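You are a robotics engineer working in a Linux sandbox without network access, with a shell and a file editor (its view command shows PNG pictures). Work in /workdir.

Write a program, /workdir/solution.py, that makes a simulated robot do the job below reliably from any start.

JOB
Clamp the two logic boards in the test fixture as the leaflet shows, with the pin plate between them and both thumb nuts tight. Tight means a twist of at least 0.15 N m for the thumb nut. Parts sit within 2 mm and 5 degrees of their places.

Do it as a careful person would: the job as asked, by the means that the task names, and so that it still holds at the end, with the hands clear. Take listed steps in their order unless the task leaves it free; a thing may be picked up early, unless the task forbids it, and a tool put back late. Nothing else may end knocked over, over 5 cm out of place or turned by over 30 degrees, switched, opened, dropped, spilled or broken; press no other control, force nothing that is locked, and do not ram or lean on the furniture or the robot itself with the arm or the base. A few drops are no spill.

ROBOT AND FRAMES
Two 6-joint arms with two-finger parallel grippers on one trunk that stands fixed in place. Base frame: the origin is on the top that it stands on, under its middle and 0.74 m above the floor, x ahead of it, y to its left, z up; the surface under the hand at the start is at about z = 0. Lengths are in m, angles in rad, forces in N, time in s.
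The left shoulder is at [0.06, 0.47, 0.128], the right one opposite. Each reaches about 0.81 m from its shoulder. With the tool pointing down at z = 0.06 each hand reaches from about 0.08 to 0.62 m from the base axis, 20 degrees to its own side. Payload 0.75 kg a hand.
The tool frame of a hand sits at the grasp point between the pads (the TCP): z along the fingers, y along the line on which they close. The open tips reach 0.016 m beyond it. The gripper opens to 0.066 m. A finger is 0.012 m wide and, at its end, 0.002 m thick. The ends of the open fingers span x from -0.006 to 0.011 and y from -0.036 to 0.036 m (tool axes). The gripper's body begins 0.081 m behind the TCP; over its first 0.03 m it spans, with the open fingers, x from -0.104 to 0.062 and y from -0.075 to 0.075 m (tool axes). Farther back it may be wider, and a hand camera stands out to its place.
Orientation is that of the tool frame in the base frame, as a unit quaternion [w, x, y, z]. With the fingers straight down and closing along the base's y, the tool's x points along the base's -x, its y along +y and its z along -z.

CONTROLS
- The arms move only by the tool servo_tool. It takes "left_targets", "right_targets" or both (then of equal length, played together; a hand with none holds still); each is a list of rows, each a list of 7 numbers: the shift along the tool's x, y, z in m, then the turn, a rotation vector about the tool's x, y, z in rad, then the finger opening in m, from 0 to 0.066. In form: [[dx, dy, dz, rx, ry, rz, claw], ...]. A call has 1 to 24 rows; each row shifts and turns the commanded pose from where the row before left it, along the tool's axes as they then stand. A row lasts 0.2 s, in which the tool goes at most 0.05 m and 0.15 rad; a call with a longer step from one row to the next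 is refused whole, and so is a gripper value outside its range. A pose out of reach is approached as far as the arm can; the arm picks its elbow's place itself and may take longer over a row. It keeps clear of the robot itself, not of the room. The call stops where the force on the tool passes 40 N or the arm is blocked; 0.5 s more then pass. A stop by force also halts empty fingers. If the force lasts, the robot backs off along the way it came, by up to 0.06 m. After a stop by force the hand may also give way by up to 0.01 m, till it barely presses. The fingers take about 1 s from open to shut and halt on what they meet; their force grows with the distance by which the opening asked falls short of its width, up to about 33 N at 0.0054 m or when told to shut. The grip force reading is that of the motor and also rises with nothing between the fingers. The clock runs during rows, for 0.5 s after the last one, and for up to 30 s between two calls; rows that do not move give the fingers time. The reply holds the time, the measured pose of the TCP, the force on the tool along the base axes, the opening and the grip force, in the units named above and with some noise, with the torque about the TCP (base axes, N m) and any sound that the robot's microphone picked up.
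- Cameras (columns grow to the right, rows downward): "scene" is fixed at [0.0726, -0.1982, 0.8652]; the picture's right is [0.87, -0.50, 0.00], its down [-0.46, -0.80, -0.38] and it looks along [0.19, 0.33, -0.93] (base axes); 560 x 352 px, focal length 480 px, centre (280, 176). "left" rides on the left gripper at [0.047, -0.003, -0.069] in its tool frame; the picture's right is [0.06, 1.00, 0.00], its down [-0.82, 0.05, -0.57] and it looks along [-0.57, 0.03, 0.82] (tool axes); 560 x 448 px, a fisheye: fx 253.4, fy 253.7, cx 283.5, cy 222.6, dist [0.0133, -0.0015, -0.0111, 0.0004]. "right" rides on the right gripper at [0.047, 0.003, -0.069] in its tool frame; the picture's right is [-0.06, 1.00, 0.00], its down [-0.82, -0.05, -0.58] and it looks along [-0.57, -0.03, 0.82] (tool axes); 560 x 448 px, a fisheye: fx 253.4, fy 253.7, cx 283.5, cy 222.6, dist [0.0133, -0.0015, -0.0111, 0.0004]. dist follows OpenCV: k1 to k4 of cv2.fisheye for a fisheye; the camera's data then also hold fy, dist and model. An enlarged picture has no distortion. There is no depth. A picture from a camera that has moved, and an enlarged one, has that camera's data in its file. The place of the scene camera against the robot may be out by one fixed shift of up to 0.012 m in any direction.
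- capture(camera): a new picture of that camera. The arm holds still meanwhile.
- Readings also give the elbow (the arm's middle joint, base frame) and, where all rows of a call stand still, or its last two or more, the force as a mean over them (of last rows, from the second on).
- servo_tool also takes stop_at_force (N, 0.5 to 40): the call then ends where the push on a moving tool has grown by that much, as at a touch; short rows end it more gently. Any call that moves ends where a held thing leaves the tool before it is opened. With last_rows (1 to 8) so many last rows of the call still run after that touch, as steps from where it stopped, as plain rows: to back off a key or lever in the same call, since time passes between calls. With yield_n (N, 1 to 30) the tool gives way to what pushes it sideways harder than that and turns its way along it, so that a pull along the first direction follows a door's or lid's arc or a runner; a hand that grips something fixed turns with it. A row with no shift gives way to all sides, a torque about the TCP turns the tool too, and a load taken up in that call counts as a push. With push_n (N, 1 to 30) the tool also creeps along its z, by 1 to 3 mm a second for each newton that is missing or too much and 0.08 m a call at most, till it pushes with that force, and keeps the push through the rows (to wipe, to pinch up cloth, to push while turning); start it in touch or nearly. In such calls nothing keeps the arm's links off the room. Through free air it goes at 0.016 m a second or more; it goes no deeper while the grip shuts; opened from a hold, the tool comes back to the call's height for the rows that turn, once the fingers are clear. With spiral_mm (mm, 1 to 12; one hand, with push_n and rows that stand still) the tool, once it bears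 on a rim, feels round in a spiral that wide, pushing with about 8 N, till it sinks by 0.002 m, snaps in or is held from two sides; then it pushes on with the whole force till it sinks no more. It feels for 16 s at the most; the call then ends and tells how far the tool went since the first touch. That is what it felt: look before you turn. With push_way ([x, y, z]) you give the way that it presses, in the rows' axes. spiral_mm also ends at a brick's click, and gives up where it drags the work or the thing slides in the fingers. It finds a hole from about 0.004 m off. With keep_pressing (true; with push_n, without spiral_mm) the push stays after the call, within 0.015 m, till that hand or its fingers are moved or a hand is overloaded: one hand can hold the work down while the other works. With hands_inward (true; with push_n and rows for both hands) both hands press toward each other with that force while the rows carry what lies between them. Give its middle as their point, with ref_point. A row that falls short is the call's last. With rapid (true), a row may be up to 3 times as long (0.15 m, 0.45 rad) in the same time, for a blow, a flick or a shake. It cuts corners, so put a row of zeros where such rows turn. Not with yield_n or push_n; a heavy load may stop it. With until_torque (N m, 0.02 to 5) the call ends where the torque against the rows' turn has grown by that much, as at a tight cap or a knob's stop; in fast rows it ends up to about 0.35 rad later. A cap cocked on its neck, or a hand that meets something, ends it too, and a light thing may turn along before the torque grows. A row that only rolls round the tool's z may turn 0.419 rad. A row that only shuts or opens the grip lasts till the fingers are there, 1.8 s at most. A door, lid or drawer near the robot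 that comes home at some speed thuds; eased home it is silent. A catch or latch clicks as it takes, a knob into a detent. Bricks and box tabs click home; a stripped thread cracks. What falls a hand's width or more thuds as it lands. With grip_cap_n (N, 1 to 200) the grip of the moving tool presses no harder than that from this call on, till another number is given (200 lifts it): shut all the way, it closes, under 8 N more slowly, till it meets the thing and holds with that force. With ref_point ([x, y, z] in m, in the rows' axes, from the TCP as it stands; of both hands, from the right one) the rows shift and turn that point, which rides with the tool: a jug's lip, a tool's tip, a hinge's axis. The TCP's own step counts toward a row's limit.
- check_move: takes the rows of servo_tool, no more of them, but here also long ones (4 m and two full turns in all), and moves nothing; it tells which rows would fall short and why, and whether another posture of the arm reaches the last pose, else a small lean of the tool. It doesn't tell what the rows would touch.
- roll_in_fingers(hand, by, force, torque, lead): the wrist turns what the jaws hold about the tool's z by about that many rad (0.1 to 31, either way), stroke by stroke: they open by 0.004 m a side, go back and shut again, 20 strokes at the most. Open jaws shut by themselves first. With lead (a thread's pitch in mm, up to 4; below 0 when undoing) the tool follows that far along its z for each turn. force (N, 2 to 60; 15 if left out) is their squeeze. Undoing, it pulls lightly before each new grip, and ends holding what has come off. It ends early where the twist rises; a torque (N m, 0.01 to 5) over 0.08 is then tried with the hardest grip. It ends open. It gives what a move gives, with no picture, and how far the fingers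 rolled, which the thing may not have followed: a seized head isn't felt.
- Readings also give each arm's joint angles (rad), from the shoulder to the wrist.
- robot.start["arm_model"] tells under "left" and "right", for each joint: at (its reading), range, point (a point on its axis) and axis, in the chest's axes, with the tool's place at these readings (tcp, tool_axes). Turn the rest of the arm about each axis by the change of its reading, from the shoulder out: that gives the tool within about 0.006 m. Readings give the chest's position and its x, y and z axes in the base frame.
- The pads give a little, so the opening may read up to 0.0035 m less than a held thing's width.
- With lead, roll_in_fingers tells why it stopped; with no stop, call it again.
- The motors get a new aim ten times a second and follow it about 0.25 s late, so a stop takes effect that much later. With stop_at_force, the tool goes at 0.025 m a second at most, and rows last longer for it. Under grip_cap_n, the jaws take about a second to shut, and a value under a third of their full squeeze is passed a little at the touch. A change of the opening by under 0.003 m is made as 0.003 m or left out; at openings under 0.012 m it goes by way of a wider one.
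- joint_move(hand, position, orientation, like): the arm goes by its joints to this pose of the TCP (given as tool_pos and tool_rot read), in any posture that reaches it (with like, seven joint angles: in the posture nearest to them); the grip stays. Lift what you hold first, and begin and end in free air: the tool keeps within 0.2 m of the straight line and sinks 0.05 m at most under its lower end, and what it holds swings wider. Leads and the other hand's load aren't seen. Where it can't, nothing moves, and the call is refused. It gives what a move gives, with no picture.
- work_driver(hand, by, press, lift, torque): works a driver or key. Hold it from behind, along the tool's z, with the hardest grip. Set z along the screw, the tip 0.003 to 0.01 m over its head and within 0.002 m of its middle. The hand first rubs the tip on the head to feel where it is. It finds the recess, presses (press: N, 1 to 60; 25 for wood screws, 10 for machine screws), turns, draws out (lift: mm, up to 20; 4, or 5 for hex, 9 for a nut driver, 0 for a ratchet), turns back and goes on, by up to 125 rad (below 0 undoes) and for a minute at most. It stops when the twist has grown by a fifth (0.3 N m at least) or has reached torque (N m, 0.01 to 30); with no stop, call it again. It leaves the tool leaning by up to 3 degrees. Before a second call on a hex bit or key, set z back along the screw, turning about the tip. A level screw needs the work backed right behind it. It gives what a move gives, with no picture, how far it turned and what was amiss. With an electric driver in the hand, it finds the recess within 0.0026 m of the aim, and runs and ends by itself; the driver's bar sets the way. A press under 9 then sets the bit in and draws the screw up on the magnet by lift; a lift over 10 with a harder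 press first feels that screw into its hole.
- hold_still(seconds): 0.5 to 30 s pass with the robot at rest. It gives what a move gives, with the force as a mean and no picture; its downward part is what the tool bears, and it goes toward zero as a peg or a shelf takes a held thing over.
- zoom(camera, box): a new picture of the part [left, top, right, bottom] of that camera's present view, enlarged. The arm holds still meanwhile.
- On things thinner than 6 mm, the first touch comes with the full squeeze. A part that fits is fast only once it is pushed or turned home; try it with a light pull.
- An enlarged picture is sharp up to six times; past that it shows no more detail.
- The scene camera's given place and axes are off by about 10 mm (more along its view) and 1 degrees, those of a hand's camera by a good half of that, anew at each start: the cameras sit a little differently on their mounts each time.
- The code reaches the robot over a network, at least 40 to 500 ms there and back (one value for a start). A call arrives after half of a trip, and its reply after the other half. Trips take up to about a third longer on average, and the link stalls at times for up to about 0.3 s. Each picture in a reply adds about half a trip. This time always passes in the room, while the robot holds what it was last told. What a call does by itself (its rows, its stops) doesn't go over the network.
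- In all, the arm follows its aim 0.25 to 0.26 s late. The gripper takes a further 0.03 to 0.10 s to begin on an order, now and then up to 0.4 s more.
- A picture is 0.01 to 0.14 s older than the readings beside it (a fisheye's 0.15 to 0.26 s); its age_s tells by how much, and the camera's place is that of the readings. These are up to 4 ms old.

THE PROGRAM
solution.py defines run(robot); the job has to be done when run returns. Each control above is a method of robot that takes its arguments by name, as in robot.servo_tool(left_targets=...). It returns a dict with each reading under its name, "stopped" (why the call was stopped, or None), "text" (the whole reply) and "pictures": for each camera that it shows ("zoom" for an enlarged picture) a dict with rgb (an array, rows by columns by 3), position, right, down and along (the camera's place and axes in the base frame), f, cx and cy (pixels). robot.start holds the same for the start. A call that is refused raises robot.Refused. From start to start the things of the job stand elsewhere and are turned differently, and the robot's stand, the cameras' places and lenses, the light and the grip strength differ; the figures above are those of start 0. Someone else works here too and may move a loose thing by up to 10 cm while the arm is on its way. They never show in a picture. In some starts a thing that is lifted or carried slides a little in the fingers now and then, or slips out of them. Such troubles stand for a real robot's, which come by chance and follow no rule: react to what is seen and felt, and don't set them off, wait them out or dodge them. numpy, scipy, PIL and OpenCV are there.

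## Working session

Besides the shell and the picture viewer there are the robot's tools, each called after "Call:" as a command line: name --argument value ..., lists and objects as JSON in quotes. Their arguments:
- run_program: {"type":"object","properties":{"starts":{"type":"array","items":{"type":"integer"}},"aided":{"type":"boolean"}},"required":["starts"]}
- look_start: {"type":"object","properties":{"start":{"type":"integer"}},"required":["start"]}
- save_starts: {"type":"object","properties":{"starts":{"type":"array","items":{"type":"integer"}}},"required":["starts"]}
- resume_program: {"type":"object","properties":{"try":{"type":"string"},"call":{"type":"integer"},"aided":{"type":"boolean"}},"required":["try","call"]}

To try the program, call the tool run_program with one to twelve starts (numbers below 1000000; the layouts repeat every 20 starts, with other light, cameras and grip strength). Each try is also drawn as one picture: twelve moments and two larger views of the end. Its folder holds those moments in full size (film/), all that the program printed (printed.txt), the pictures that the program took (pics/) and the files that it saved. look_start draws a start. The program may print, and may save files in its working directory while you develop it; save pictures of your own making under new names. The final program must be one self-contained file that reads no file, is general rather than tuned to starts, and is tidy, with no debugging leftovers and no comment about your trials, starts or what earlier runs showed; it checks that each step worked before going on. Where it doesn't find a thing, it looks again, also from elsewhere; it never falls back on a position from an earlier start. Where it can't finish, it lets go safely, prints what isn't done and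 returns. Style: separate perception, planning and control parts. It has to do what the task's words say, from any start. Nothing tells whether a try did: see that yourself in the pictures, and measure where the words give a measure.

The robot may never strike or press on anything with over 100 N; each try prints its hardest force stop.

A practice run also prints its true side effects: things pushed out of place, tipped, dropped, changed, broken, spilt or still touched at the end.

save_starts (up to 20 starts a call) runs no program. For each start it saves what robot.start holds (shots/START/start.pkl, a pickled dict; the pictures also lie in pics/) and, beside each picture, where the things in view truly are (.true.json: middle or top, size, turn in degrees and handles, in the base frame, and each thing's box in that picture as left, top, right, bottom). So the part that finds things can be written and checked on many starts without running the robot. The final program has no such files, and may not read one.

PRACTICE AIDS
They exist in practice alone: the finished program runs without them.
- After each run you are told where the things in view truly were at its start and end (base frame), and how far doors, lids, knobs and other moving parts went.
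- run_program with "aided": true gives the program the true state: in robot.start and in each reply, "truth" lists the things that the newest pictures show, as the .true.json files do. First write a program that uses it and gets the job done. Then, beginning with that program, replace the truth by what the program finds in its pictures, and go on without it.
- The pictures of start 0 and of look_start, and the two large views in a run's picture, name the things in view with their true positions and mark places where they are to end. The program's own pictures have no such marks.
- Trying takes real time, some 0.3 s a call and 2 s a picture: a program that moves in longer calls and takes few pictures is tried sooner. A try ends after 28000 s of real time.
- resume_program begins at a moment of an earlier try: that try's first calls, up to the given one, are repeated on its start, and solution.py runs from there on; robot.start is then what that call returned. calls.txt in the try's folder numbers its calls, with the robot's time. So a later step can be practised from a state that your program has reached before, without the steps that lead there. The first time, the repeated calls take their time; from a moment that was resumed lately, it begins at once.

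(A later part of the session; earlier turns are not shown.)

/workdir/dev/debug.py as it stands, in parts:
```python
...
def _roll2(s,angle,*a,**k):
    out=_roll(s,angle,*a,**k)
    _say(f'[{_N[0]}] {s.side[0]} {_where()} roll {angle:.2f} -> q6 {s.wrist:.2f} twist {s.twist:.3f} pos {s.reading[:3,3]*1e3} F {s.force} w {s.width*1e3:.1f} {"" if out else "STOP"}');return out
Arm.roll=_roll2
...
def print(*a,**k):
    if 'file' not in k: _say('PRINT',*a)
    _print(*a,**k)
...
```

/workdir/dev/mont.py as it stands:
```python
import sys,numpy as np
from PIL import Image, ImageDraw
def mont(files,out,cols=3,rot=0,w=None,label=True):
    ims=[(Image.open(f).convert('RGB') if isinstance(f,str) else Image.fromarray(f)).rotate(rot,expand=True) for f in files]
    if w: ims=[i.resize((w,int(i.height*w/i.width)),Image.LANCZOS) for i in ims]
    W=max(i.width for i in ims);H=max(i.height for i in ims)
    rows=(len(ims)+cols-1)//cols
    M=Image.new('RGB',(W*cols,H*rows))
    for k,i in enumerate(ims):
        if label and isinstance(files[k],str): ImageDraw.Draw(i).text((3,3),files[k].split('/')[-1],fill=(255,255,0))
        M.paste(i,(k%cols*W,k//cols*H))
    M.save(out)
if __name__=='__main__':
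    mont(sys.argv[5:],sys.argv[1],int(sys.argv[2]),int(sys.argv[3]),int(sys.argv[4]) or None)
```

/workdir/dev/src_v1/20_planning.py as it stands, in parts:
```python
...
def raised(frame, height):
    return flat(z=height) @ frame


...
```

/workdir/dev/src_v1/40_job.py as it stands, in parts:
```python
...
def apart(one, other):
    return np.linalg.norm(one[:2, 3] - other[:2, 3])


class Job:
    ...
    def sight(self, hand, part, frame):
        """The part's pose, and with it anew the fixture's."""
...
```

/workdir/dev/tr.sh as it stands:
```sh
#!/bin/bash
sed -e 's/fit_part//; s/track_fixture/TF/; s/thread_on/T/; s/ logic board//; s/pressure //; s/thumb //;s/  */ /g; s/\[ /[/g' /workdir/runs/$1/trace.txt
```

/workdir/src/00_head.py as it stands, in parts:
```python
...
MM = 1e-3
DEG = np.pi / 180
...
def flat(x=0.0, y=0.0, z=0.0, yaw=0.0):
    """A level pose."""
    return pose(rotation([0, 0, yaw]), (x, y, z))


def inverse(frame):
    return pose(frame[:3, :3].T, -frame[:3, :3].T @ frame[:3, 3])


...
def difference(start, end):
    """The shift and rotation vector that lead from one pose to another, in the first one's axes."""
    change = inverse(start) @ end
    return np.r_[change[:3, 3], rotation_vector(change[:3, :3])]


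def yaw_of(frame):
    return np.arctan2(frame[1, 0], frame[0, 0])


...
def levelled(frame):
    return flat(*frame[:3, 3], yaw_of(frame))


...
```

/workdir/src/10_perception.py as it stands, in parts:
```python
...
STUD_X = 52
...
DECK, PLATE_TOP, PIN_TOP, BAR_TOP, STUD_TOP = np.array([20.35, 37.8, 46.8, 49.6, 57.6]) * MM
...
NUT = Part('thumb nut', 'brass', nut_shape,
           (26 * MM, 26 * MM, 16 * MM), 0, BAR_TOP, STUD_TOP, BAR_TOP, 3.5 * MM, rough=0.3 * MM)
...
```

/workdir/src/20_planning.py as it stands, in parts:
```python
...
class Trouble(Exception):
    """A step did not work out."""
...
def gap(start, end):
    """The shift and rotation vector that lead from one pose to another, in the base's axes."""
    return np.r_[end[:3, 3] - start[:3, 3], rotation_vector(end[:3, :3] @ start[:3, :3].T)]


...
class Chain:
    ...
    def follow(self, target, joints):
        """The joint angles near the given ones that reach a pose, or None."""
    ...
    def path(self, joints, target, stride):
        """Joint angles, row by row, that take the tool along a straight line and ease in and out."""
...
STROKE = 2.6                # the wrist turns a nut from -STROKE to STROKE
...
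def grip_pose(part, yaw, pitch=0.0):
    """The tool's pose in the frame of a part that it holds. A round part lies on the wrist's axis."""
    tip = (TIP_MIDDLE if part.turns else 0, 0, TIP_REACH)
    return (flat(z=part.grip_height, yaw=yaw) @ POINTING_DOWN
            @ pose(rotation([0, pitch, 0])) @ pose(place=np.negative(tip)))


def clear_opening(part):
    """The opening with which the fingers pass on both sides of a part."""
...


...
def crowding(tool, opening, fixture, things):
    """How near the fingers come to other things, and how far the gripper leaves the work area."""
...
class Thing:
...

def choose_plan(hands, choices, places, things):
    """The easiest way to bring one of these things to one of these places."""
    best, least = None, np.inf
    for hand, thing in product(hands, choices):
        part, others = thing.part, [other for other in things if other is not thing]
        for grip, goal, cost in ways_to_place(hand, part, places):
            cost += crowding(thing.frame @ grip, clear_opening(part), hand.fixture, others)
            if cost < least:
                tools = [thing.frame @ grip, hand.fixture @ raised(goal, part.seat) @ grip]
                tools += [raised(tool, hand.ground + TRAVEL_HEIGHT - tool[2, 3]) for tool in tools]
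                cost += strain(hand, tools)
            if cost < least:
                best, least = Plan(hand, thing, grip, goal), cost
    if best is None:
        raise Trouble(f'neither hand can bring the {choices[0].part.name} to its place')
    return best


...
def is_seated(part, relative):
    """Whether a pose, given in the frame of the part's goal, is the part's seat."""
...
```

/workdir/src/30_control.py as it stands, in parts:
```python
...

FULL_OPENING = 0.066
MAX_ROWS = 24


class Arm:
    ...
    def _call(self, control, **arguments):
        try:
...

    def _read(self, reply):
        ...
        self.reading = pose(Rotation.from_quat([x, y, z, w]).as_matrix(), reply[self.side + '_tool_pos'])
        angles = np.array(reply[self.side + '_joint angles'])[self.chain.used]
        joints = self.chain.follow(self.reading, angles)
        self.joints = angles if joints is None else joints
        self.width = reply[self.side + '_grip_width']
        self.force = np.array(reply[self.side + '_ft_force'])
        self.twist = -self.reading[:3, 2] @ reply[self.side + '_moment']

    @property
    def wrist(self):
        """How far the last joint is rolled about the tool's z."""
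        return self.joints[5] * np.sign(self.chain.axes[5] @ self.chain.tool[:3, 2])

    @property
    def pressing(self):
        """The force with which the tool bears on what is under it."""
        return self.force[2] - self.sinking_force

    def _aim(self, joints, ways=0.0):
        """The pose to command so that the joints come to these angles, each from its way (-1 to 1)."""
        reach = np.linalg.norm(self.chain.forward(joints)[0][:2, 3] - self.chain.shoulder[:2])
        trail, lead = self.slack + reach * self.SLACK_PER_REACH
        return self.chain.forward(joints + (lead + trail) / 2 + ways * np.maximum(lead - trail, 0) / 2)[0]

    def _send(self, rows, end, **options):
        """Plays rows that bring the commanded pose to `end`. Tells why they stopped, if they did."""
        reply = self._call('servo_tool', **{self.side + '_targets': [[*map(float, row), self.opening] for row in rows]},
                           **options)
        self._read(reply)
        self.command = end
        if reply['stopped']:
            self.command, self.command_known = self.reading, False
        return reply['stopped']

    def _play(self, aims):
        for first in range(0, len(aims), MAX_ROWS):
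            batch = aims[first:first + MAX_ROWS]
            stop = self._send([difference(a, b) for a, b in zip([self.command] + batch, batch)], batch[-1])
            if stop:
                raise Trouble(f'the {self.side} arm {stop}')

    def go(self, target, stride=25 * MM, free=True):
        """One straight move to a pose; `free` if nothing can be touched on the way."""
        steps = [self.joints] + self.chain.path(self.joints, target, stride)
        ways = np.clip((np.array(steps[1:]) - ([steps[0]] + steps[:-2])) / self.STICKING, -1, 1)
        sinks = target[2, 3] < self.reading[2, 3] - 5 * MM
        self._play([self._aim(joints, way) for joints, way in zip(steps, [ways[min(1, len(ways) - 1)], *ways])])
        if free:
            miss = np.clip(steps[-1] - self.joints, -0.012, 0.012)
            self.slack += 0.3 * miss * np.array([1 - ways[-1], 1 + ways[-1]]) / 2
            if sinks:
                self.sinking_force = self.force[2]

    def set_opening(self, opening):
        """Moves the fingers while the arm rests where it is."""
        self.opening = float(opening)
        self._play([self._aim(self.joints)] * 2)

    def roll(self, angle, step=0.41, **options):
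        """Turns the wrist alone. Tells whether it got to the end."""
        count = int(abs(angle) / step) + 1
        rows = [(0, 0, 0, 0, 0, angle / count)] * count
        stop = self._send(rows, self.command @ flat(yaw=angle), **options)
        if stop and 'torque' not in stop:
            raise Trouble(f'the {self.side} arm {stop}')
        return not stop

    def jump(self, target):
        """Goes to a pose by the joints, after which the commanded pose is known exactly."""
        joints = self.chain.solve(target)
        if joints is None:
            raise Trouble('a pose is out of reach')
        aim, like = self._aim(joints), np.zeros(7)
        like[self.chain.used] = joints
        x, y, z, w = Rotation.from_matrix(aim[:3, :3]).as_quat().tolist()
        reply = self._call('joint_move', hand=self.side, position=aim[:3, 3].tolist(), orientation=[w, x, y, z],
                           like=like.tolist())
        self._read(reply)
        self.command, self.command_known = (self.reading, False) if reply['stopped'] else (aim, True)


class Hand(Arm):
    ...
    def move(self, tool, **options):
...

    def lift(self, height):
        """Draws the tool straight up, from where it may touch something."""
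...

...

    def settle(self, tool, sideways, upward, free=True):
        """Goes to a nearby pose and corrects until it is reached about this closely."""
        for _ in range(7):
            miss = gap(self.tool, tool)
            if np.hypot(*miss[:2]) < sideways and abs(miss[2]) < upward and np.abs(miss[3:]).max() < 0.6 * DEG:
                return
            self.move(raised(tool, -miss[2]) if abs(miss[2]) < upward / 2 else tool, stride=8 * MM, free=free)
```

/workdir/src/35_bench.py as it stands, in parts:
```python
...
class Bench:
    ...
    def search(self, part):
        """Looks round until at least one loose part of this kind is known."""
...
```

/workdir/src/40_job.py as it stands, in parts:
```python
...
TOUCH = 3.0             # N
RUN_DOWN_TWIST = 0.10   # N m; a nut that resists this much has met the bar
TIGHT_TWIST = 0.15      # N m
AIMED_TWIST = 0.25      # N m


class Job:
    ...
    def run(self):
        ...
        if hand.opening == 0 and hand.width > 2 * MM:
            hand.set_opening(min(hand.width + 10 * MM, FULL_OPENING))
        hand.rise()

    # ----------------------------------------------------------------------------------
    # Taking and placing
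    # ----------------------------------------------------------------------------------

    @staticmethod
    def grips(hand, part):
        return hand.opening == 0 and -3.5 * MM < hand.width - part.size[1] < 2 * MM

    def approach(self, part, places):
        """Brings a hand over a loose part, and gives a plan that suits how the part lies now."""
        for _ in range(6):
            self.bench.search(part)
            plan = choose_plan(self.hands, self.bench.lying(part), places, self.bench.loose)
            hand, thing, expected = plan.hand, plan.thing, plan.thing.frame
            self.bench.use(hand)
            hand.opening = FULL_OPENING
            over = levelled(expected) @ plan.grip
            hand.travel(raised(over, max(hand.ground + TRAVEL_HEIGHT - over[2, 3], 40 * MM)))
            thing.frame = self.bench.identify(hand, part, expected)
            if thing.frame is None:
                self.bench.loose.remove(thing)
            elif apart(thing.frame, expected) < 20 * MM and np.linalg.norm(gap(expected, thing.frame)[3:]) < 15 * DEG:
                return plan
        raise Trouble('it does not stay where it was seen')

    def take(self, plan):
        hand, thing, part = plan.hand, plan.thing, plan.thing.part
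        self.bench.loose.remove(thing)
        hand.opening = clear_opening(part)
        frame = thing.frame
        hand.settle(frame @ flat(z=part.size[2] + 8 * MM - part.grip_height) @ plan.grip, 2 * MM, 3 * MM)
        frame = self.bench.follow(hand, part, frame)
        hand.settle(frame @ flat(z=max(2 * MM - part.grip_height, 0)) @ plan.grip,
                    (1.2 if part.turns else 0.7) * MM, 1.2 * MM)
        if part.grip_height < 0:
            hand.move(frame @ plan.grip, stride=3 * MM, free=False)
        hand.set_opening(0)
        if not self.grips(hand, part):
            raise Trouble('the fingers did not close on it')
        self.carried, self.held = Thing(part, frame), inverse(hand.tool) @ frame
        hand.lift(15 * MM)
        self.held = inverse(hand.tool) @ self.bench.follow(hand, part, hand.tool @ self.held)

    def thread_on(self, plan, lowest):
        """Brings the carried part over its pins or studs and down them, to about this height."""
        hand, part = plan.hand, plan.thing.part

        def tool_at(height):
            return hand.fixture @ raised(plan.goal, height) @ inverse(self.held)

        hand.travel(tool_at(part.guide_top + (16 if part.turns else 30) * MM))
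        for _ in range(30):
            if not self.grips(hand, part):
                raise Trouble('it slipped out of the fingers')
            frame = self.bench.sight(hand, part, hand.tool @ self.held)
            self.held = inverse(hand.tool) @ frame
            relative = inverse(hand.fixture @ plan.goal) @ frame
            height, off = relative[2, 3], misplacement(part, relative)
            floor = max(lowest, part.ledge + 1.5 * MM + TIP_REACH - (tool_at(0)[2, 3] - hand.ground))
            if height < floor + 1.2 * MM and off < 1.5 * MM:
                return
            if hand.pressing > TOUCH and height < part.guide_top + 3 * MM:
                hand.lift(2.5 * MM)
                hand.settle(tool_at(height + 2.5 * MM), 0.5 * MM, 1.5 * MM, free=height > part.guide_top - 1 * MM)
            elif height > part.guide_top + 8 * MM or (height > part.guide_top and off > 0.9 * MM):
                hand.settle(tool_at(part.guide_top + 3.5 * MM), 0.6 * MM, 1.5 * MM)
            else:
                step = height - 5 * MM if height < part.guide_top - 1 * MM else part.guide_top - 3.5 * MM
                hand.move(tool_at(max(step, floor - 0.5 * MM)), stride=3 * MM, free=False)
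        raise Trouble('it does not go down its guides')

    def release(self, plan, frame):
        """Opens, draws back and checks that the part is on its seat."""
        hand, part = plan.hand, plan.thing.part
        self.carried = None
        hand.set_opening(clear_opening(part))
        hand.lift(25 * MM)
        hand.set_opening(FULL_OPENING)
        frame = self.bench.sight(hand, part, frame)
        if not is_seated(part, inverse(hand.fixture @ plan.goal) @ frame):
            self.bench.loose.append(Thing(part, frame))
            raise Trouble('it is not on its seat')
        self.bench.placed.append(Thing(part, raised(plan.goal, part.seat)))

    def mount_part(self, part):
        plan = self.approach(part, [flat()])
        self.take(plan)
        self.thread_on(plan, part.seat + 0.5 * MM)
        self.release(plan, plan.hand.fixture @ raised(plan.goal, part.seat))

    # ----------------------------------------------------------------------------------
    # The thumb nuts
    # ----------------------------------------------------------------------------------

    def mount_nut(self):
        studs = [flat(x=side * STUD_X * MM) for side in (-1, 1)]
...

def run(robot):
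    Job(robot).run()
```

```bash
cd /workdir && python3 - <<'E'
import re
p='src/30_control.py';s=open(p).read()
s=s.replace('''FULL_OPENING = 0.066
MAX_ROWS = 24
''','''FULL_OPENING = 0.066
MAX_ROWS = 24
CONTACT = 6.5       # N; more than the joints' friction shows of itself in the upward force
''')
a=s.index('    def _send(');b=s.index('    def jump(')
s=s[:a]+'''    def _play(self, aims):
        """Leads the commanded pose through these poses, one row each."""
        for first in range(0, len(aims), MAX_ROWS):
            batch = aims[first:first + MAX_ROWS]
            rows = [[*difference(a, b).round(8).tolist(), self.opening] for a, b in zip([self.command] + batch, batch)]
            reply = self._call('servo_tool', **{self.side + '_targets': rows})
            self._read(reply)
            self.command = batch[-1]
            if reply['stopped']:
                self.command, self.command_known = self.reading, False
                raise Trouble(f'the {self.side} arm {reply["stopped"]}')

    def go(self, target, stride=25 * MM, free=True):
        """One straight move to a pose; `free` if nothing is meant to be touched on the way."""
        steps = [self.joints] + self.chain.path(self.joints, target, stride)
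        ways = np.clip((np.array(steps[1:]) - ([steps[0]] + steps[:-2])) / self.STICKING, -1, 1)
        sinks = target[2, 3] < self.reading[2, 3] - 5 * MM
        self._play([self._aim(joints, way) for joints, way in zip(steps, [ways[min(1, len(ways) - 1)], *ways])])
        if free and self.command_known and not self.blocked:
            miss = np.clip(steps[-1] - self.joints, -0.012, 0.012)
            self.slack += 0.3 * miss * np.array([1 - ways[-1], 1 + ways[-1]]) / 2
            self.slack = np.clip(self.slack, self.SLACK - 0.02, self.SLACK + 0.02)
            if sinks:
                self.sinking_force = min(self.force[2], 2.5)

    def set_opening(self, opening):
        """Moves the fingers while the arm rests where it is."""
        self.opening = float(opening)
        self._play([self._aim(self.joints)] * 2)

    def roll(self, angle, pitch=0.0):
        """Turns the wrist, and follows a thread of this pitch."""
        count = int(abs(angle) / (0.14 if pitch else 0.41)) + 1
        turns = np.linspace(0, angle, count + 1)[1:]
        self._play([self.command @ flat(z=pitch * turn / (2 * np.pi), yaw=turn) for turn in turns])

'''+s[b:]
s=s.replace('''    def _aim(self, joints, ways=0.0):''','''    @property
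    def blocked(self):
        return self.force[2] > CONTACT

    def _aim(self, joints, ways=0.0):''')
a=s.index('    def settle(')
s=s[:a]+'''    def settle(self, tool, sideways, upward, free=True):
        """Goes to a nearby pose and corrects until it is reached about this closely, or something is met."""
        for _ in range(7):
            miss = gap(self.tool, tool)
            if np.hypot(*miss[:2]) < sideways and abs(miss[2]) < upward and np.abs(miss[3:]).max() < 0.6 * DEG:
                return
            self.move(raised(tool, -miss[2]) if abs(miss[2]) < upward / 2 else tool, stride=8 * MM, free=free)
            if self.blocked:
                return
'''
open(p,'w').write(s)

p='src/20_planning.py';s=open(p).read()
s=s.replace('''            cost += crowding(thing.frame @ grip, clear_opening(part), hand.fixture, others)
            if cost < least:
                tools''','''            if not is_threaded(thing, hand.fixture @ goal):
                cost += 10 + crowding(thing.frame @ grip, clear_opening(part), hand.fixture, others)
            if cost < least:
                tools''')
s=s.replace('''def choose_plan(hands, choices, places, things):
    """The easiest way to bring one of these things to one of these places."""''','''def is_threaded(thing, goal):
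    """Whether a thing is on the pins or studs of its goal already."""
    height = thing.frame[2, 3] - goal[2, 3]
    return apart(thing.frame, goal) < 12 * MM and abs(height - thing.part.seat) < 15 * MM


def choose_plan(hands, choices, places, things):
    """The easiest way to bring one of these things to one of these places; one that is there goes first."""''')
open(p,'w').write(s)

p='src/40_job.py';s=open(p).read()
s=s.replace('''RUN_DOWN_TWIST = 0.10   # N m; a nut that resists this much has met the bar
TIGHT_TWIST = 0.15      # N m
AIMED_TWIST = 0.25      # N m
''','''PITCH = 1.0 * MM
THREAD_START = STUD_TOP - 3.3 * MM
RUN_DOWN_TWIST = 0.10   # N m; a nut that resists this much has met the bar
TIGHT_TWIST = 0.15      # N m
AIMED_TWIST = 0.23      # N m
''')
s=s.replace('''        hand.settle(frame @ flat(z=part.size[2] + 8 * MM - part.grip_height) @ plan.grip, 2 * MM, 3 * MM)
        frame = self.bench.follow(hand, part, frame)
        hand.settle(frame @ flat(z=max(2 * MM - part.grip_height, 0)) @ plan.grip,
                    (1.2 if part.turns else 0.7) * MM, 1.2 * MM)
        if part.grip_height < 0:
            hand.move(frame @ plan.grip, stride=3 * MM, free=False)
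        hand.set_opening(0)
        if not self.grips(hand, part):
            raise Trouble('the fingers did not close on it')
''','''        self.reach(hand, frame @ flat(z=part.size[2] + 8 * MM - part.grip_height) @ plan.grip, 2 * MM, 3 * MM)
        frame = self.bench.follow(hand, part, frame)
        self.reach(hand, frame @ flat(z=max(2 * MM - part.grip_height, 0)) @ plan.grip,
                   (1.2 if part.turns else 0.7) * MM, 1.2 * MM)
        if part.grip_height < 0:
            hand.move(frame @ plan.grip, stride=3 * MM, free=False)
        self.close_on(hand, part)
''')
s=s.replace('''    def approach(self, part, places):''','''    def close_on(self, hand, part):
        hand.set_opening(0)
        if not self.grips(hand, part):
            raise Trouble('the fingers did not close on it')

    @staticmethod
    def reach(hand, tool, sideways, upward):
        hand.settle(tool, sideways, upward)
        if hand.blocked:
            raise Trouble('something is in the way')

    def approach(self, part, places):''')
s=s.replace('''                hand.settle(tool_at(part.guide_top + 3.5 * MM), 0.6 * MM, 1.5 * MM)
''','''                self.reach(hand, tool_at(part.guide_top + 3.5 * MM), 0.6 * MM, 1.5 * MM)
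''')
s=s.replace('''            if height < floor + 1.2 * MM and off < 1.5 * MM:
                return
''','''            if height < floor + 1.2 * MM and off < 1.5 * MM:
                self.carried = None
                return frame
''')
a=s.index('    def release(');b=s.index('def run(robot):')
s=s[:a]+'''    @staticmethod
    def draw_back(hand, part):
        hand.set_opening(clear_opening(part))
        hand.lift(25 * MM)

    def mount_part(self, part):
        plan = self.approach(part, [flat()])
        hand, seat = plan.hand, raised(plan.goal, part.seat)
        self.take(plan)
        self.thread_on(plan, part.seat + 0.5 * MM)
        self.draw_back(hand, part)
        hand.set_opening(FULL_OPENING)
        frame = self.bench.sight(hand, part, hand.fixture @ seat)
        if not is_seated(part, inverse(hand.fixture @ plan.goal) @ frame):
            self.bench.loose.append(Thing(part, frame))
            raise Trouble('it is not on its seat')
        self.bench.placed.append(Thing(part, seat))

    # ----------------------------------------------------------------------------------
    # The thumb nuts
    # ----------------------------------------------------------------------------------

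    def mount_nut(self):
        """Starts a nut on a free stud, or goes on with one that is started, and screws it tight."""
        studs = [flat(x=side * STUD_X * MM) for side in (-1, 1)]
        free = [stud for stud in studs if not any(apart(stud, thing.frame) < 10 * MM for thing in self.bench.placed)]
        plan = self.approach(NUT, free)
        hand, nut = plan.hand, plan.thing
        if is_threaded(nut, hand.fixture @ plan.goal):
            nut.frame = self.bench.sight(hand, NUT, nut.frame)
            self.regrip(hand, nut)
        else:
            self.take(plan)
            nut.frame = self.thread_on(plan, THREAD_START)
            self.bench.loose.append(nut)
        self.tighten(hand, nut, self.run_down(hand, nut))
        self.bench.loose.remove(nut)
        self.bench.placed.append(Thing(NUT, raised(plan.goal, NUT.seat)))
        self.draw_back(hand, NUT)

    def regrip(self, hand, nut):
        """Opens, turns the wrist back and grips the nut again on the wrist's axis."""
        hand.set_opening(clear_opening(NUT) + 2 * MM)
        hand.roll(-STROKE - hand.wrist)
        nut.frame = self.bench.follow(hand, NUT, levelled(nut.frame))
        self.reach(hand, flat(*nut.frame[:3, 3], yaw_of(hand.tool)) @ grip_pose(NUT, 0), 0.9 * MM, 1.3 * MM)
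        self.close_on(hand, NUT)

    def run_down(self, hand, nut):
        """Turns the nut until it meets the bar. Gives the twist that it takes while it runs free."""
        def clearance():
            return nut.frame[2, 3] - hand.ground - NUT.seat

        drags = []
        for _ in range(14):
            step, resists = 0.26 if clearance() < 3 * MM else 1.3, False
            while hand.wrist < STROKE - 0.1 and not resists:
                hand.roll(min(step, STROKE - hand.wrist), PITCH)
                resists = hand.twist > RUN_DOWN_TWIST
                drags.append(min(hand.twist, 0.05))
            self.regrip(hand, nut)
            if resists and clearance() < 2 * MM:
                return np.median(drags)
        raise Trouble('it does not run down the stud')

    def tighten(self, hand, nut, drag):
        """Turns on in small steps, with a fresh grip whenever the fingers begin to slip."""
        peaks = []
        for _ in range(5):
            start, width, peak = hand.tool, hand.width, 0.0
            for _ in range(14):
                hand.roll(0.05)
                peak = max(peak, hand.twist - drag)
                if peak > AIMED_TWIST or apart(start, hand.tool) > 1.5 * MM or hand.width < width - 1.5 * MM:
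                    break
            peaks.append(peak)
            if sum(peak > AIMED_TWIST for peak in peaks) == 2:
                break
            self.regrip(hand, nut)
        if sorted(peaks)[-2] < TIGHT_TWIST + 0.02:
            raise Trouble('it does not come tight')


'''+s[b:]
open(p,'w').write(s)

p='dev/debug.py';s=open(p).read()
s=s.replace(''' w {s.width*1e3:.1f} {"" if out else "STOP"}');return out''',''' w {s.width*1e3:.1f}');return out''')
open(p,'w').write(s)
E
dev/build.sh dev/debug.py
```

```text
(no output)
```

Call:
run_program --starts '[0,14]'

```text
start 0: the program ran to its end; ended at 884 s after 572 calls; force stops 0; side effects: none; picture: runs/017_start0/film.png
truly, at the start (base frame, m): green logic board middle [0.235, 0.175, 0.016], turned -104.0 degrees; pin plate middle [0.222, -0.12, 0.017], turned -69.0 degrees; blue logic board middle [0.322, -0.125, 0.016], turned -12.0 degrees; pressure bar middle [0.32, 0.195, 0.018], turned -81.0 degrees; thumb nut middle [0.332, 0.069, 0.014], turned 100.0 degrees; thumb nut middle [0.35, -0.01, 0.014], turned 90.0 degrees; test fixture middle [0.255, 0.025, 0.035], turned -90.0 degrees; grey job board middle [0.28, 0.025, 0.007], turned -90.0 degrees; test fixture leaflet middle [0.529, 0.055, 0.133], turned -88.0 degrees
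truly, at the end (base frame, m): green logic board middle [0.246, 0.021, 0.036], turned -93.0 degrees; pin plate middle [0.246, 0.02, 0.041], turned -93.0 degrees; blue logic board middle [0.246, 0.02, 0.045], turned -93.0 degrees; pressure bar middle [0.245, 0.021, 0.051], turned -93.0 degrees; thumb nut middle [0.248, 0.073, 0.063], turned -126.0 degrees; thumb nut middle [0.243, -0.031, 0.063], turned 116.0 degrees; pencil middle [0.603, -0.369, 0.089], turned -29.0 degrees; pen middle [0.606, -0.4, 0.075], turned 29.0 degrees; pen middle [0.63, -0.412, 0.075], turned 91.0 degrees; marker pen middle [0.633, -0.368, 0.072], turned 17.0 degrees; pen middle [0.655, -0.371, 0.075], turned -152.0 degrees; pencil middle [0.658, -0.4, 0.089], turned 150.0 degrees; pen pot middle [0.631, -0.384, 0.049], turned -90.0 degrees; test fixture leaflet middle [0.529, 0.055, 0.133], turned -88.0 degrees; tissue box middle [0.6, 0.555, 0.085], turned -82.0 degrees; grey job board middle [0.28, 0.026, 0.007], turned -90.0 degrees
Done: the boards are clamped and both thumb nuts are tight.

start 14: the program ran to its end; ended at 879 s after 561 calls; force stops 0; side effects: none; picture: runs/017_start14/film.png
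truly, at the start (base frame, m): green logic board middle [0.285, 0.175, 0.016], turned -104.0 degrees; pin plate middle [0.272, -0.12, 0.017], turned -69.0 degrees; blue logic board middle [0.372, -0.125, 0.016], turned -12.0 degrees; pressure bar middle [0.37, 0.195, 0.018], turned -81.0 degrees; thumb nut middle [0.388, 0.051, 0.014], turned 22.0 degrees; thumb nut middle [0.4, -0.01, 0.014], turned 90.0 degrees; test fixture middle [0.305, 0.025, 0.035], turned -90.0 degrees; grey job board middle [0.33, 0.025, 0.007], turned -90.0 degrees; test fixture leaflet middle [0.6, -0.025, 0.133], turned -87.0 degrees; pencil middle [0.653, -0.369, 0.089], turned -29.0 degrees; pen middle [0.656, -0.4, 0.075], turned 29.0 degrees
truly, at the end (base frame, m): green logic board middle [0.299, 0.027, 0.036], turned -91.0 degrees; pin plate middle [0.299, 0.027, 0.041], turned -91.0 degrees; blue logic board middle [0.299, 0.027, 0.045], turned -91.0 degrees; pressure bar middle [0.299, 0.027, 0.051], turned -91.0 degrees; thumb nut middle [0.3, 0.078, 0.063], turned 178.0 degrees; thumb nut middle [0.298, -0.026, 0.063], turned -172.0 degrees; pencil middle [0.653, -0.369, 0.089], turned -29.0 degrees; pen middle [0.656, -0.4, 0.075], turned 29.0 degrees; test fixture middle [0.299, 0.026, 0.035], turned -91.0 degrees; grey job board middle [0.33, 0.026, 0.007], turned -90.0 degrees; pen middle [0.679, -0.413, 0.075], turned 91.0 degrees; marker pen middle [0.683, -0.368, 0.072], turned 17.0 degrees; pen pot middle [0.681, -0.385, 0.049], turned -90.0 degrees; pen middle [0.705, -0.371, 0.075], turned -152.0 degrees; pencil middle [0.708, -0.4, 0.089], turned 150.0 degrees; duct tape middle [0.65, -0.51, 0.024], turned -90.0 degrees
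Done: the boards are clamped and both thumb nuts are tight.
```

View /workdir/runs/017_start0/film.png

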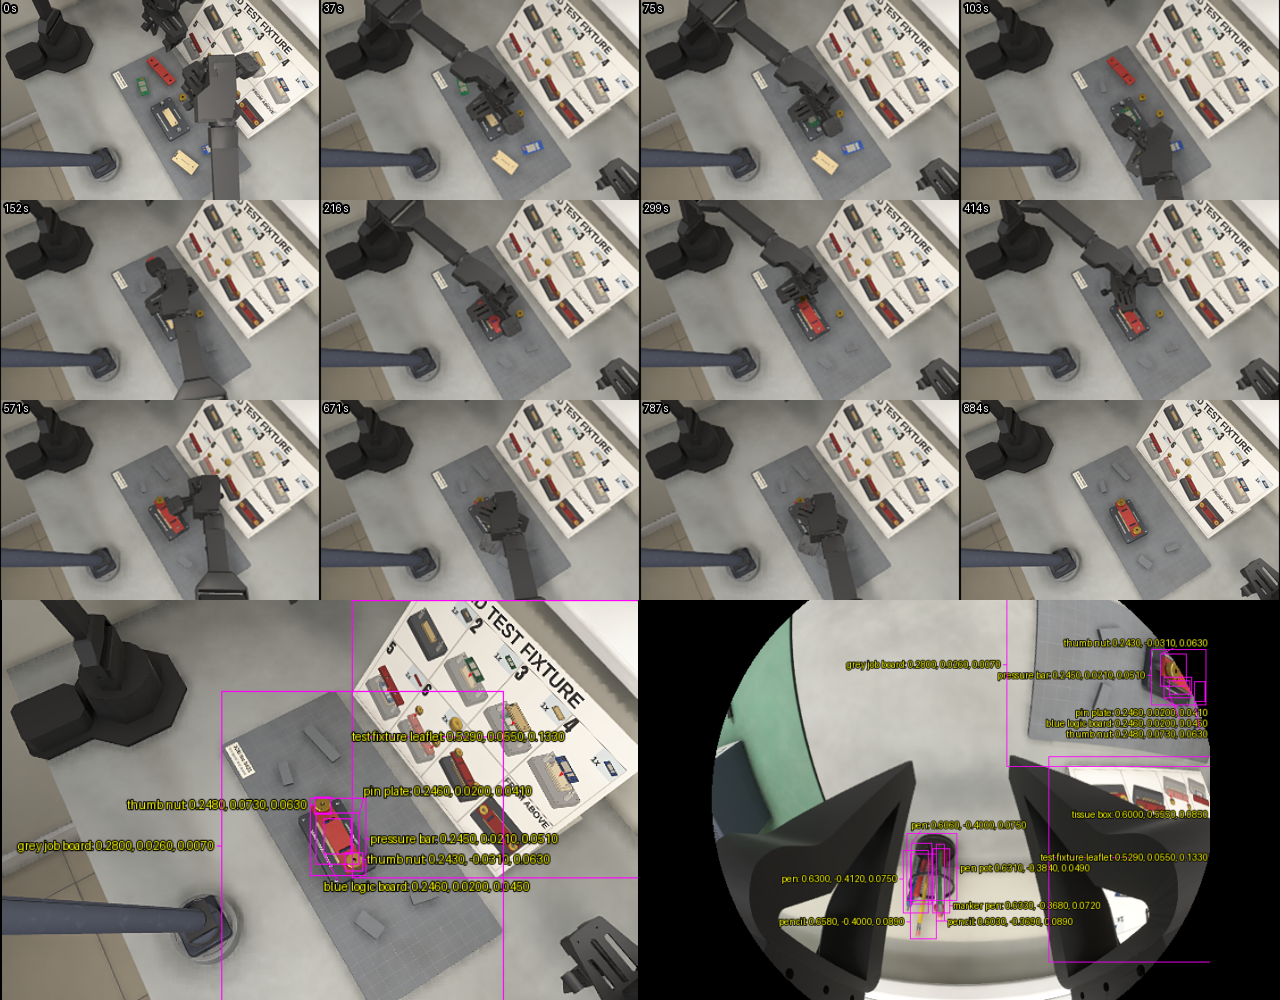

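```bash
cd /workdir && for r in 017_start0 017_start14; do echo $r; dev/tr.sh $r | grep -E -B3 'tighten roll|TEXT|PRINT' | grep -E 'roll|TEXT|PRINT|-- nut' | cut -c1-130; done
```

```text
017_start0
[343] l run/run/tighten roll 0.05 -> q6 -2.56 twist 0.163 pos [253.1 82.7 72.5] F [0.2 -2.2 -0.2] w 23.8
[344] l run/run/tighten roll 0.05 -> q6 -2.52 twist 0.238 pos [253.1 82.7 72.5] F [0.3 -3.1 -0.1] w 23.8
[345] l run/run/tighten roll 0.05 -> q6 -2.47 twist 0.247 pos [253.1 82.7 72.5] F [0.6 -1. -1.4] w 23.8
[346] l run/run/tighten roll 0.05 -> q6 -2.42 twist 0.266 pos [253.2 82.8 72.5] F [0.3 -0.8 -2.1] w 23.8
 -- nut in fixture [-55.4 -6.9 48.5] tilt [-0.5 -0. ] | in hand [1.3 -0.7 19.8]
[352] l run/run/tighten roll 0.05 -> q6 -2.56 twist 0.098 pos [253.1 83.4 73.3] F [-0.6 1.6 0.3] w 24.3
[353] l run/run/tighten roll 0.05 -> q6 -2.51 twist 0.112 pos [253.2 83.5 73.2] F [-0.7 1.3 -0.4] w 24.1
[354] l run/run/tighten roll 0.05 -> q6 -2.46 twist 0.140 pos [253.3 83.6 73.3] F [1.1 0. 0.2] w 24.0
[355] l run/run/tighten roll 0.05 -> q6 -2.43 twist 0.240 pos [253.2 83.4 73.3] F [0.1 -1.8 -0.6] w 23.8
[356] l run/run/tighten roll 0.05 -> q6 -2.38 twist 0.307 pos [253.2 83.3 73.3] F [-0.4 -1.4 -0.3] w 23.8
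 -- nut in fixture [59.5 -9.9 48.4] tilt [0.7 -0.7] | in hand [0.5 -0.9 20.6]
[554] r run/run/tighten roll 0.05 -> q6 -2.58 twist 0.220 pos [239.9 -29.4 74.6] F [-1.4 -1.7 -1.4] w 24.1
[561] r run/run/tighten roll 0.05 -> q6 -2.58 twist 0.342 pos [241.1 -28.7 75.4] F [2.2 3.4 0.6] w 24.0
[568] r run/run/tighten roll 0.05 -> q6 -2.59 twist 0.338 pos [240. -29.3 75.2] F [1.2 -1.2 0.8] w 24.0
PRINT Done: the boards are clamped and both nuts are tight.
017_start14
[331] r run/run/tighten roll 0.05 -> q6 -2.56 twist 0.041 pos [298.1 -27.3 75.1] F [0. -0.3 -1. ] w 24.1
[332] r run/run/tighten roll 0.05 -> q6 -2.52 twist 0.141 pos [297.9 -27.4 75.1] F [-0.7 -0.4 0.3] w 23.8
[333] r run/run/tighten roll 0.05 -> q6 -2.48 twist 0.231 pos [297.6 -27.5 75.1] F [-0.4 -1.2 0.1] w 23.8
[334] r run/run/tighten roll 0.05 -> q6 -2.44 twist 0.319 pos [297.9 -27.4 75.1] F [0.7 -0.4 -0.4] w 23.8
 -- nut in fixture [54.1 -6.8 48.6] tilt [0.4 -0.4] | in hand [0.5 0.1 19.8]
[339] r run/run/tighten roll 0.05 -> q6 -2.56 twist 0.121 pos [297.7 -27.6 77. ] F [-0.4 -1.1 0.4] w 24.1
[340] r run/run/tighten roll 0.05 -> q6 -2.52 twist 0.121 pos [297.5 -27.7 77.1] F [0.2 -0.4 0.2] w 24.1
[341] r run/run/tighten roll 0.05 -> q6 -2.47 twist 0.229 pos [297.5 -27.6 77.1] F [1.4 2.2 -0.2] w 23.8
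[342] r run/run/tighten roll 0.05 -> q6 -2.44 twist 0.351 pos [297.5 -27.6 77.1] F [1.1 0.2 0.9] w 23.8
 -- nut in fixture [-55.2 -5.9 48.2] tilt [-0.7 0.1] | in hand [1.2 -0. 19.6]
[545] l run/run/tighten roll 0.05 -> q6 -2.56 twist 0.048 pos [302.3 84.3 75. ] F [0.6 -0.7 -0.4] w 24.1
[546] l run/run/tighten roll 0.05 -> q6 -2.52 twist 0.091 pos [302.3 84.2 75. ] F [2. -2.4 0.1] w 23.8
[547] l run/run/tighten roll 0.05 -> q6 -2.47 twist 0.131 pos [302.2 84.2 75.1] F [1.9 -1.9 -0.1] w 23.8
[548] l run/run/tighten roll 0.05 -> q6 -2.42 twist 0.190 pos [302.3 84.2 75.1] F [1. -2.6 0.3] w 23.8
[549] l run/run/tighten roll 0.05 -> q6 -2.37 twist 0.209 pos [302.3 84.2 75.1] F [1.1 -0.1 -0.2] w 23.8
[550] l run/run/tighten roll 0.05 -> q6 -2.33 twist 0.249 pos [302.3 84.2 75.1] F [-0.5 -0.6 -0.1] w 23.8
[551] l run/run/tighten roll 0.05 -> q6 -2.28 twist 0.229 pos [302.3 84.2 75.1] F [-0.3 0. 0.5] w 23.8
[552] l run/run/tighten roll 0.05 -> q6 -2.24 twist 0.289 pos [302.3 84.2 75.2] F [0. 1.1 0.5] w 23.8
 -- nut in fixture [-55.5 -5.9 48.5] tilt [-0.6 0. ] | in hand [0.5 0.1 18.9]
[557] l run/run/tighten roll 0.05 -> q6 -2.59 twist 0.350 pos [302.3 84.1 75.8] F [1. -1.7 -0.4] w 24.4
PRINT Done: the boards are clamped and both nuts are tight.
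```

```bash
cd /workdir && cat > dev/drift.py <<'E'
exec(open('/workdir/dev/lib.py').read())
import re
for n in sys.argv[1:]:
    print(n)
    last=None;F=[];prev=None
    for l in open(f'/workdir/runs/{n}/trace.txt'):
        v=lambda s:np.array([float(x) for x in s.split()])
        m=re.search(r'-- thumb nut in fixture \[(.*?)\].*in hand \[(.*?)\]',l)
        if m and abs(v(m[1])[2]-51)<6:
            p=v(m[1])
            if prev is not None and np.linalg.norm(p-prev)<20 and F:
                F=np.array(F);print(side,'d',(p-prev).round(1),'at',p.round(1),'Fz %.1f..%.1f lat %.1f'%(F[:,2].min(),F[:,2].max(),np.hypot(F[:,0],F[:,1]).max()),'n',len(F),'last miss',miss)
            prev=p;F=[];miss=None;inh=v(m[2])
        m=re.search(r'\] (\w) .*(run_down|tighten) roll .* F \[(.*?)\]',l)
        if m: F.append(v(m[3]));side=m[1]
        m=re.search(r'regrip/reach/settle step .* miss \[(.*?)\]',l)
        if m: miss=v(m[1])
E
python3 dev/drift.py 017_start0 017_start14
```

```text
017_start0
l d [-0.5 -0.3 -1.2] at [-52.7  -0.3  52.7] Fz -6.3..0.2 lat 3.4 n 4 last miss [ 0.1 -0.1  0.2]
l d [-0.2 -1.4 -0.3] at [-52.9  -1.7  52.4] Fz -0.5..0.5 lat 4.5 n 4 last miss [0.1 0.5 0.7]
l d [-0.4 -0.4 -0.8] at [-53.3  -2.1  51.6] Fz -3.1..1.0 lat 3.8 n 20 last miss [0.2 0.2 0.8]
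l d [-0.3 -0.8 -1.2] at [-53.6  -2.9  50.4] Fz -4.9..0.3 lat 3.1 n 20 last miss [ 0.1 -0.6  0.3]
l d [-0.9 -1.6 -0.8] at [-54.5  -4.5  49.6] Fz -5.1..0.7 lat 4.7 n 20 last miss [-0.1  0.4  0.7]
l d [-0.3 -0.4 -0.7] at [-54.8  -4.9  48.9] Fz -4.2..0.6 lat 4.5 n 20 last miss [ 0.5 -0.3  1.2]
l d [-0.2 -1.5  0. ] at [-55.   -6.4  48.9] Fz -5.5..-0.5 lat 6.9 n 6 last miss [-0.2  0.8  0.5]
l d [-0.4 -0.5 -0.4] at [-55.4  -6.9  48.5] Fz -2.1..-0.1 lat 3.1 n 4 last miss [0.2 0.7 1.1]
r d [ 0.3 -0.5 -1.4] at [52.2 -0.8 52.6] Fz -3.5..0.3 lat 1.5 n 4 last miss [ 0.7 -0.   0.7]
r d [ 0.4 -1.1 -0.5] at [52.6 -1.9 52.1] Fz -2.6..0.8 lat 4.0 n 20 last miss [-0.2 -0.5 -0.9]
r d [ 1.2 -1.7 -0.9] at [53.8 -3.6 51.2] Fz -5.0..1.4 lat 4.3 n 20 last miss [-0.1 -0.6  0.7]
r d [ 0.1 -1.2 -0.8] at [53.9 -4.8 50.4] Fz -4.7..0.7 lat 4.0 n 20 last miss [0.3 0.2 0.6]
r d [ 0.6 -1.7 -1. ] at [54.5 -6.5 49.4] Fz -3.7..0.4 lat 5.4 n 20 last miss [-0.6  0.6  0.7]
r d [ 5.3 -3.  -1. ] at [59.8 -9.5 48.4] Fz -3.7..1.9 lat 12.6 n 20 last miss [-1.7 -3.  -1.4]
r d [-0.3 -0.4  0. ] at [59.5 -9.9 48.4] Fz -3.4..0.3 lat 3.0 n 8 last miss [-0.2  0.6  1.1]
r d [ 0.7 -1.1  0. ] at [ 60.2 -11.   48.4] Fz -1.4..-1.4 lat 2.2 n 1 last miss [-0.2 -0.7 -0.6]
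r d [-0.3 -0.1 -0.2] at [ 59.9 -11.1  48.2] Fz 0.6..0.6 lat 4.0 n 1 last miss [-0.4 -0.3 -0.2]
017_start14
r d [ 0.4 -0.9 -0.8] at [52.3 -1.1 53. ] Fz -0.7..0.5 lat 4.2 n 4 last miss [-0.3  0.2  0.2]
r d [ 0.3 -0.9 -1.1] at [52.6 -2.  51.9] Fz -0.8..0.6 lat 3.5 n 4 last miss [0.6 0.3 0.7]
r d [ 0.8 -2.1 -0.6] at [53.4 -4.1 51.3] Fz -4.0..1.0 lat 6.3 n 20 last miss [ 0.1 -0.8  0.8]
r d [ 0.  -0.6 -0.9] at [53.4 -4.7 50.4] Fz -3.1..0.9 lat 4.1 n 20 last miss [-0.5 -0.   0.5]
r d [ 0.3  0.  -0.9] at [53.7 -4.7 49.5] Fz -5.2..4.2 lat 2.9 n 20 last miss [0.2 0.3 0.4]
r d [ 0.2 -0.6 -0.7] at [53.9 -5.3 48.8] Fz -2.9..1.1 lat 3.2 n 20 last miss [0.2 0.2 0.4]
r d [ 0.1 -1.6 -0.3] at [54.  -6.9 48.5] Fz -0.6..0.2 lat 1.8 n 7 last miss [-0.1 -0.2  0.9]
r d [0.1 0.1 0.1] at [54.1 -6.8 48.6] Fz -1.0..0.3 lat 1.3 n 4 last miss [ 0.1  0.3 -0.3]
l d [-0.3 -0.3 -0.9] at [-52.7  -0.2  52.5] Fz -3.1..0.3 lat 1.3 n 4 last miss [0.5 0.3 0.1]
l d [-0.1 -0.2 -0.9] at [-52.8  -0.4  51.6] Fz -2.0..1.2 lat 3.5 n 20 last miss [0.6 0.3 0.6]
l d [-1.5 -3.1 -0.7] at [-54.3  -3.5  50.9] Fz -3.4..1.0 lat 7.9 n 20 last miss [-1.3  1.9  1.4]
l d [-0.5 -0.6 -1.3] at [-54.8  -4.1  49.6] Fz -7.0..0.8 lat 4.5 n 20 last miss [-0.6  0.2  0.9]
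l d [-0.3 -0.3 -0.4] at [-55.1  -4.4  49.2] Fz -3.6..0.9 lat 4.0 n 20 last miss [0.6 0.2 1.1]
l d [-0.8 -1.  -1. ] at [-55.9  -5.4  48.2] Fz -2.0..0.5 lat 3.3 n 20 last miss [ 0.1 -0.5  0.8]
l d [ 0.7 -0.5  0. ] at [-55.2  -5.9  48.2] Fz -2.8..-1.1 lat 3.4 n 5 last miss [-0.1  0.1  0.7]
l d [-0.3  0.   0.3] at [-55.5  -5.9  48.5] Fz -0.4..0.5 lat 3.1 n 8 last miss [0.3 0.5 0. ]
```

```bash
cd /workdir && dev/tr.sh 017_start0 | grep -B14 -A8 -E 'miss \[-1.7 -3. -1.4\]' | cut -c1-150; dev/tr.sh 017_start14 | grep -B9 -A4 -E 'miss \[-1.3 1.9 1.4\]' | cut -c1-150
```

```text
[500] r run/run/run_down roll 0.26 -> q6 1.82 twist 0.013 pos [246.4 -23.2 77.7] F [-0.1 -2. -0.7] w 24.5
[501] r run/run/run_down roll 0.26 -> q6 2.08 twist 0.052 pos [246.3 -23.3 77.6] F [-1.1 -3.7 0.1] w 24.5
[502] r run/run/run_down roll 0.26 -> q6 2.34 twist 0.032 pos [246.2 -23.4 77.6] F [-0.6 -3.7 -3. ] w 24.5
[503] r run/run/run_down roll 0.26 -> q6 2.60 twist 0.059 pos [246.1 -23.4 77.6] F [-0.6 -0.7 -0.4] w 24.5
[504] r opening (0.04000000000000001,) -> 39.5 g 0.1 F [0.8 0.1 -1.5]
[505] r run/run_down/regrip roll -5.20 -> q6 -2.59 twist 0.022 pos [245.7 -24. 79.7] F [0.2 -0.6 -0.2] w 39.5
 #132 pic89@506 run_down/regrip/follow: nut [-0.3 1.8 -1. -0.9 -0.2 -0. ] n=156 share=0.93
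 -- nut in fixture [54.5 -6.5 49.4] tilt [0.3 -0.9] | in hand [1.5 -0.7 21.5]
[507] r run_down/regrip/reach/settle step [0.7 1.1 -2.9] miss [-0.4 0.6 2.6] F [1.2 4.8 0. ] p -1.5 w 39.5
[508] r run_down/regrip/reach/settle step [0.4 -0.6 -2.6] miss [0.6 -1.2 -0.9] F [1.9 4.3 0.1] p -1.4 w 39.5
[509] r run_down/regrip/reach/settle step [-0.6 1.2 0.9] miss [-1.5 0.6 4.7] F [-0.1 -2.8 0.3] p -1.2 w 39.5
[510] r run_down/regrip/reach/settle step [1.5 -0.6 -4.7] miss [-2.1 0.4 -0.4] F [0.5 1.4 0.3] p -1.2 w 39.5
[511] r run_down/regrip/reach/settle step [2.1 -0.4 0. ] miss [-0.3 1. 1.9] F [-0.3 -0.4 -0.3] p -1.8 w 39.5
[512] r run_down/regrip/reach/settle step [0.3 -1. -1.5] miss [0.1 1. 0.7] F [-0.4 0.1 0.3] p -1.2 w 39.5
[513] r run_down/regrip/reach/settle step [-0.1 -1. -0.7] miss [-1.7 -3. -1.4] F [1.4 3. -0.2] p -1.7 w 39.5
[514] r opening (0,) -> 24.3 g 33.0 F [0.1 0.6 -2.4]
[515] r run/run/run_down roll 0.26 -> q6 -2.33 twist 0.030 pos [241.6 -24.7 75.2] F [-0.2 1.7 -2.2] w 24.3
[516] r run/run/run_down roll 0.26 -> q6 -2.07 twist 0.089 pos [241. -24.1 75.1] F [0.8 4.3 -3.7] w 24.2
[517] r run/run/run_down roll 0.26 -> q6 -1.81 twist 0.032 pos [240.3 -24.1 75.3] F [-0.9 1.6 -3.3] w 24.2
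[518] r run/run/run_down roll 0.26 -> q6 -1.56 twist 0.029 pos [240.4 -23.1 75.2] F [0.6 5.1 -0.7] w 24.1
[519] r run/run/run_down roll 0.26 -> q6 -1.29 twist 0.040 pos [240.1 -23.4 75.4] F [1. 4.9 -0.7] w 24.1
[520] r run/run/run_down roll 0.26 -> q6 -1.03 twist 0.063 pos [240.4 -23.4 75.5] F [0.1 4.7 -1.8] w 24.0
[521] r run/run/run_down roll 0.26 -> q6 -0.77 twist 0.034 pos [240.6 -23.6 75.6] F [-0.6 1.5 -2. ] w 24.0
[417] l run/run_down/regrip roll -5.21 -> q6 -2.59 twist -0.049 pos [308.2 80.5 80.6] F [1.1 0.3 -0.4] w 39.9
 #113 pic79@418 run_down/regrip/follow: nut [0.2 -0.1 -0.9 0.2 0.3 0. ] n=152 share=0.90
 -- nut in fixture [-52.8 -0.4 51.6] tilt [-0.2 -0.4] | in hand [-0. 0.6 20.9]
[419] l run_down/regrip/reach/settle step [-0.6 0.1 -2.3] miss [0.4 0.2 1.5] F [2.2 -1.3 0.5] p 0.0 w 39.9
[420] l run_down/regrip/reach/settle step [-0.4 -0.2 -1.5] miss [-0.1 1.4 -0.2] F [0.9 -2.9 -0.7] p -1.2 w 39.9
[421] l run_down/regrip/reach/settle step [0.1 -1.4 0. ] miss [1. -1.6 2.6] F [-1.2 1. -0.4] p -0.9 w 39.9
[422] l run_down/regrip/reach/settle step [-1. 1.6 -2.4] miss [-1.8 3.1 -3.1] F [1.6 -1.2 0.5] p 0.0 w 39.9
[423] l run_down/regrip/reach/settle step [1.8 -3.1 3.1] miss [1.3 -0.5 1.3] F [-0.5 0.7 -1.5] p -2.0 w 39.9
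[424] l run_down/regrip/reach/settle step [-1.3 0.5 -1.3] miss [0.9 -1.5 1.1] F [0.6 -1. 0.3] p -0.2 w 39.9
[425] l run_down/regrip/reach/settle step [-0.9 1.5 -1.1] miss [-1.3 1.9 1.4] F [-0.9 0.4 0.5] p 0.0 w 39.9
[426] l opening (0,) -> 24.1 g 33.1 F [1.1 -0.6 0.5]
[427] l run/run/run_down roll 0.26 -> q6 -2.34 twist 0.033 pos [307.4 83.1 79.6] F [-0.5 -0.9 -2.8] w 24.1
[428] l run/run/run_down roll 0.26 -> q6 -2.09 twist 0.033 pos [307.7 83. 79.5] F [1.9 -2.4 1. ] w 24.1
[429] l run/run/run_down roll 0.26 -> q6 -1.82 twist 0.010 pos [307.4 82.9 79.5] F [0.6 -0.7 -3.4] w 24.1
```

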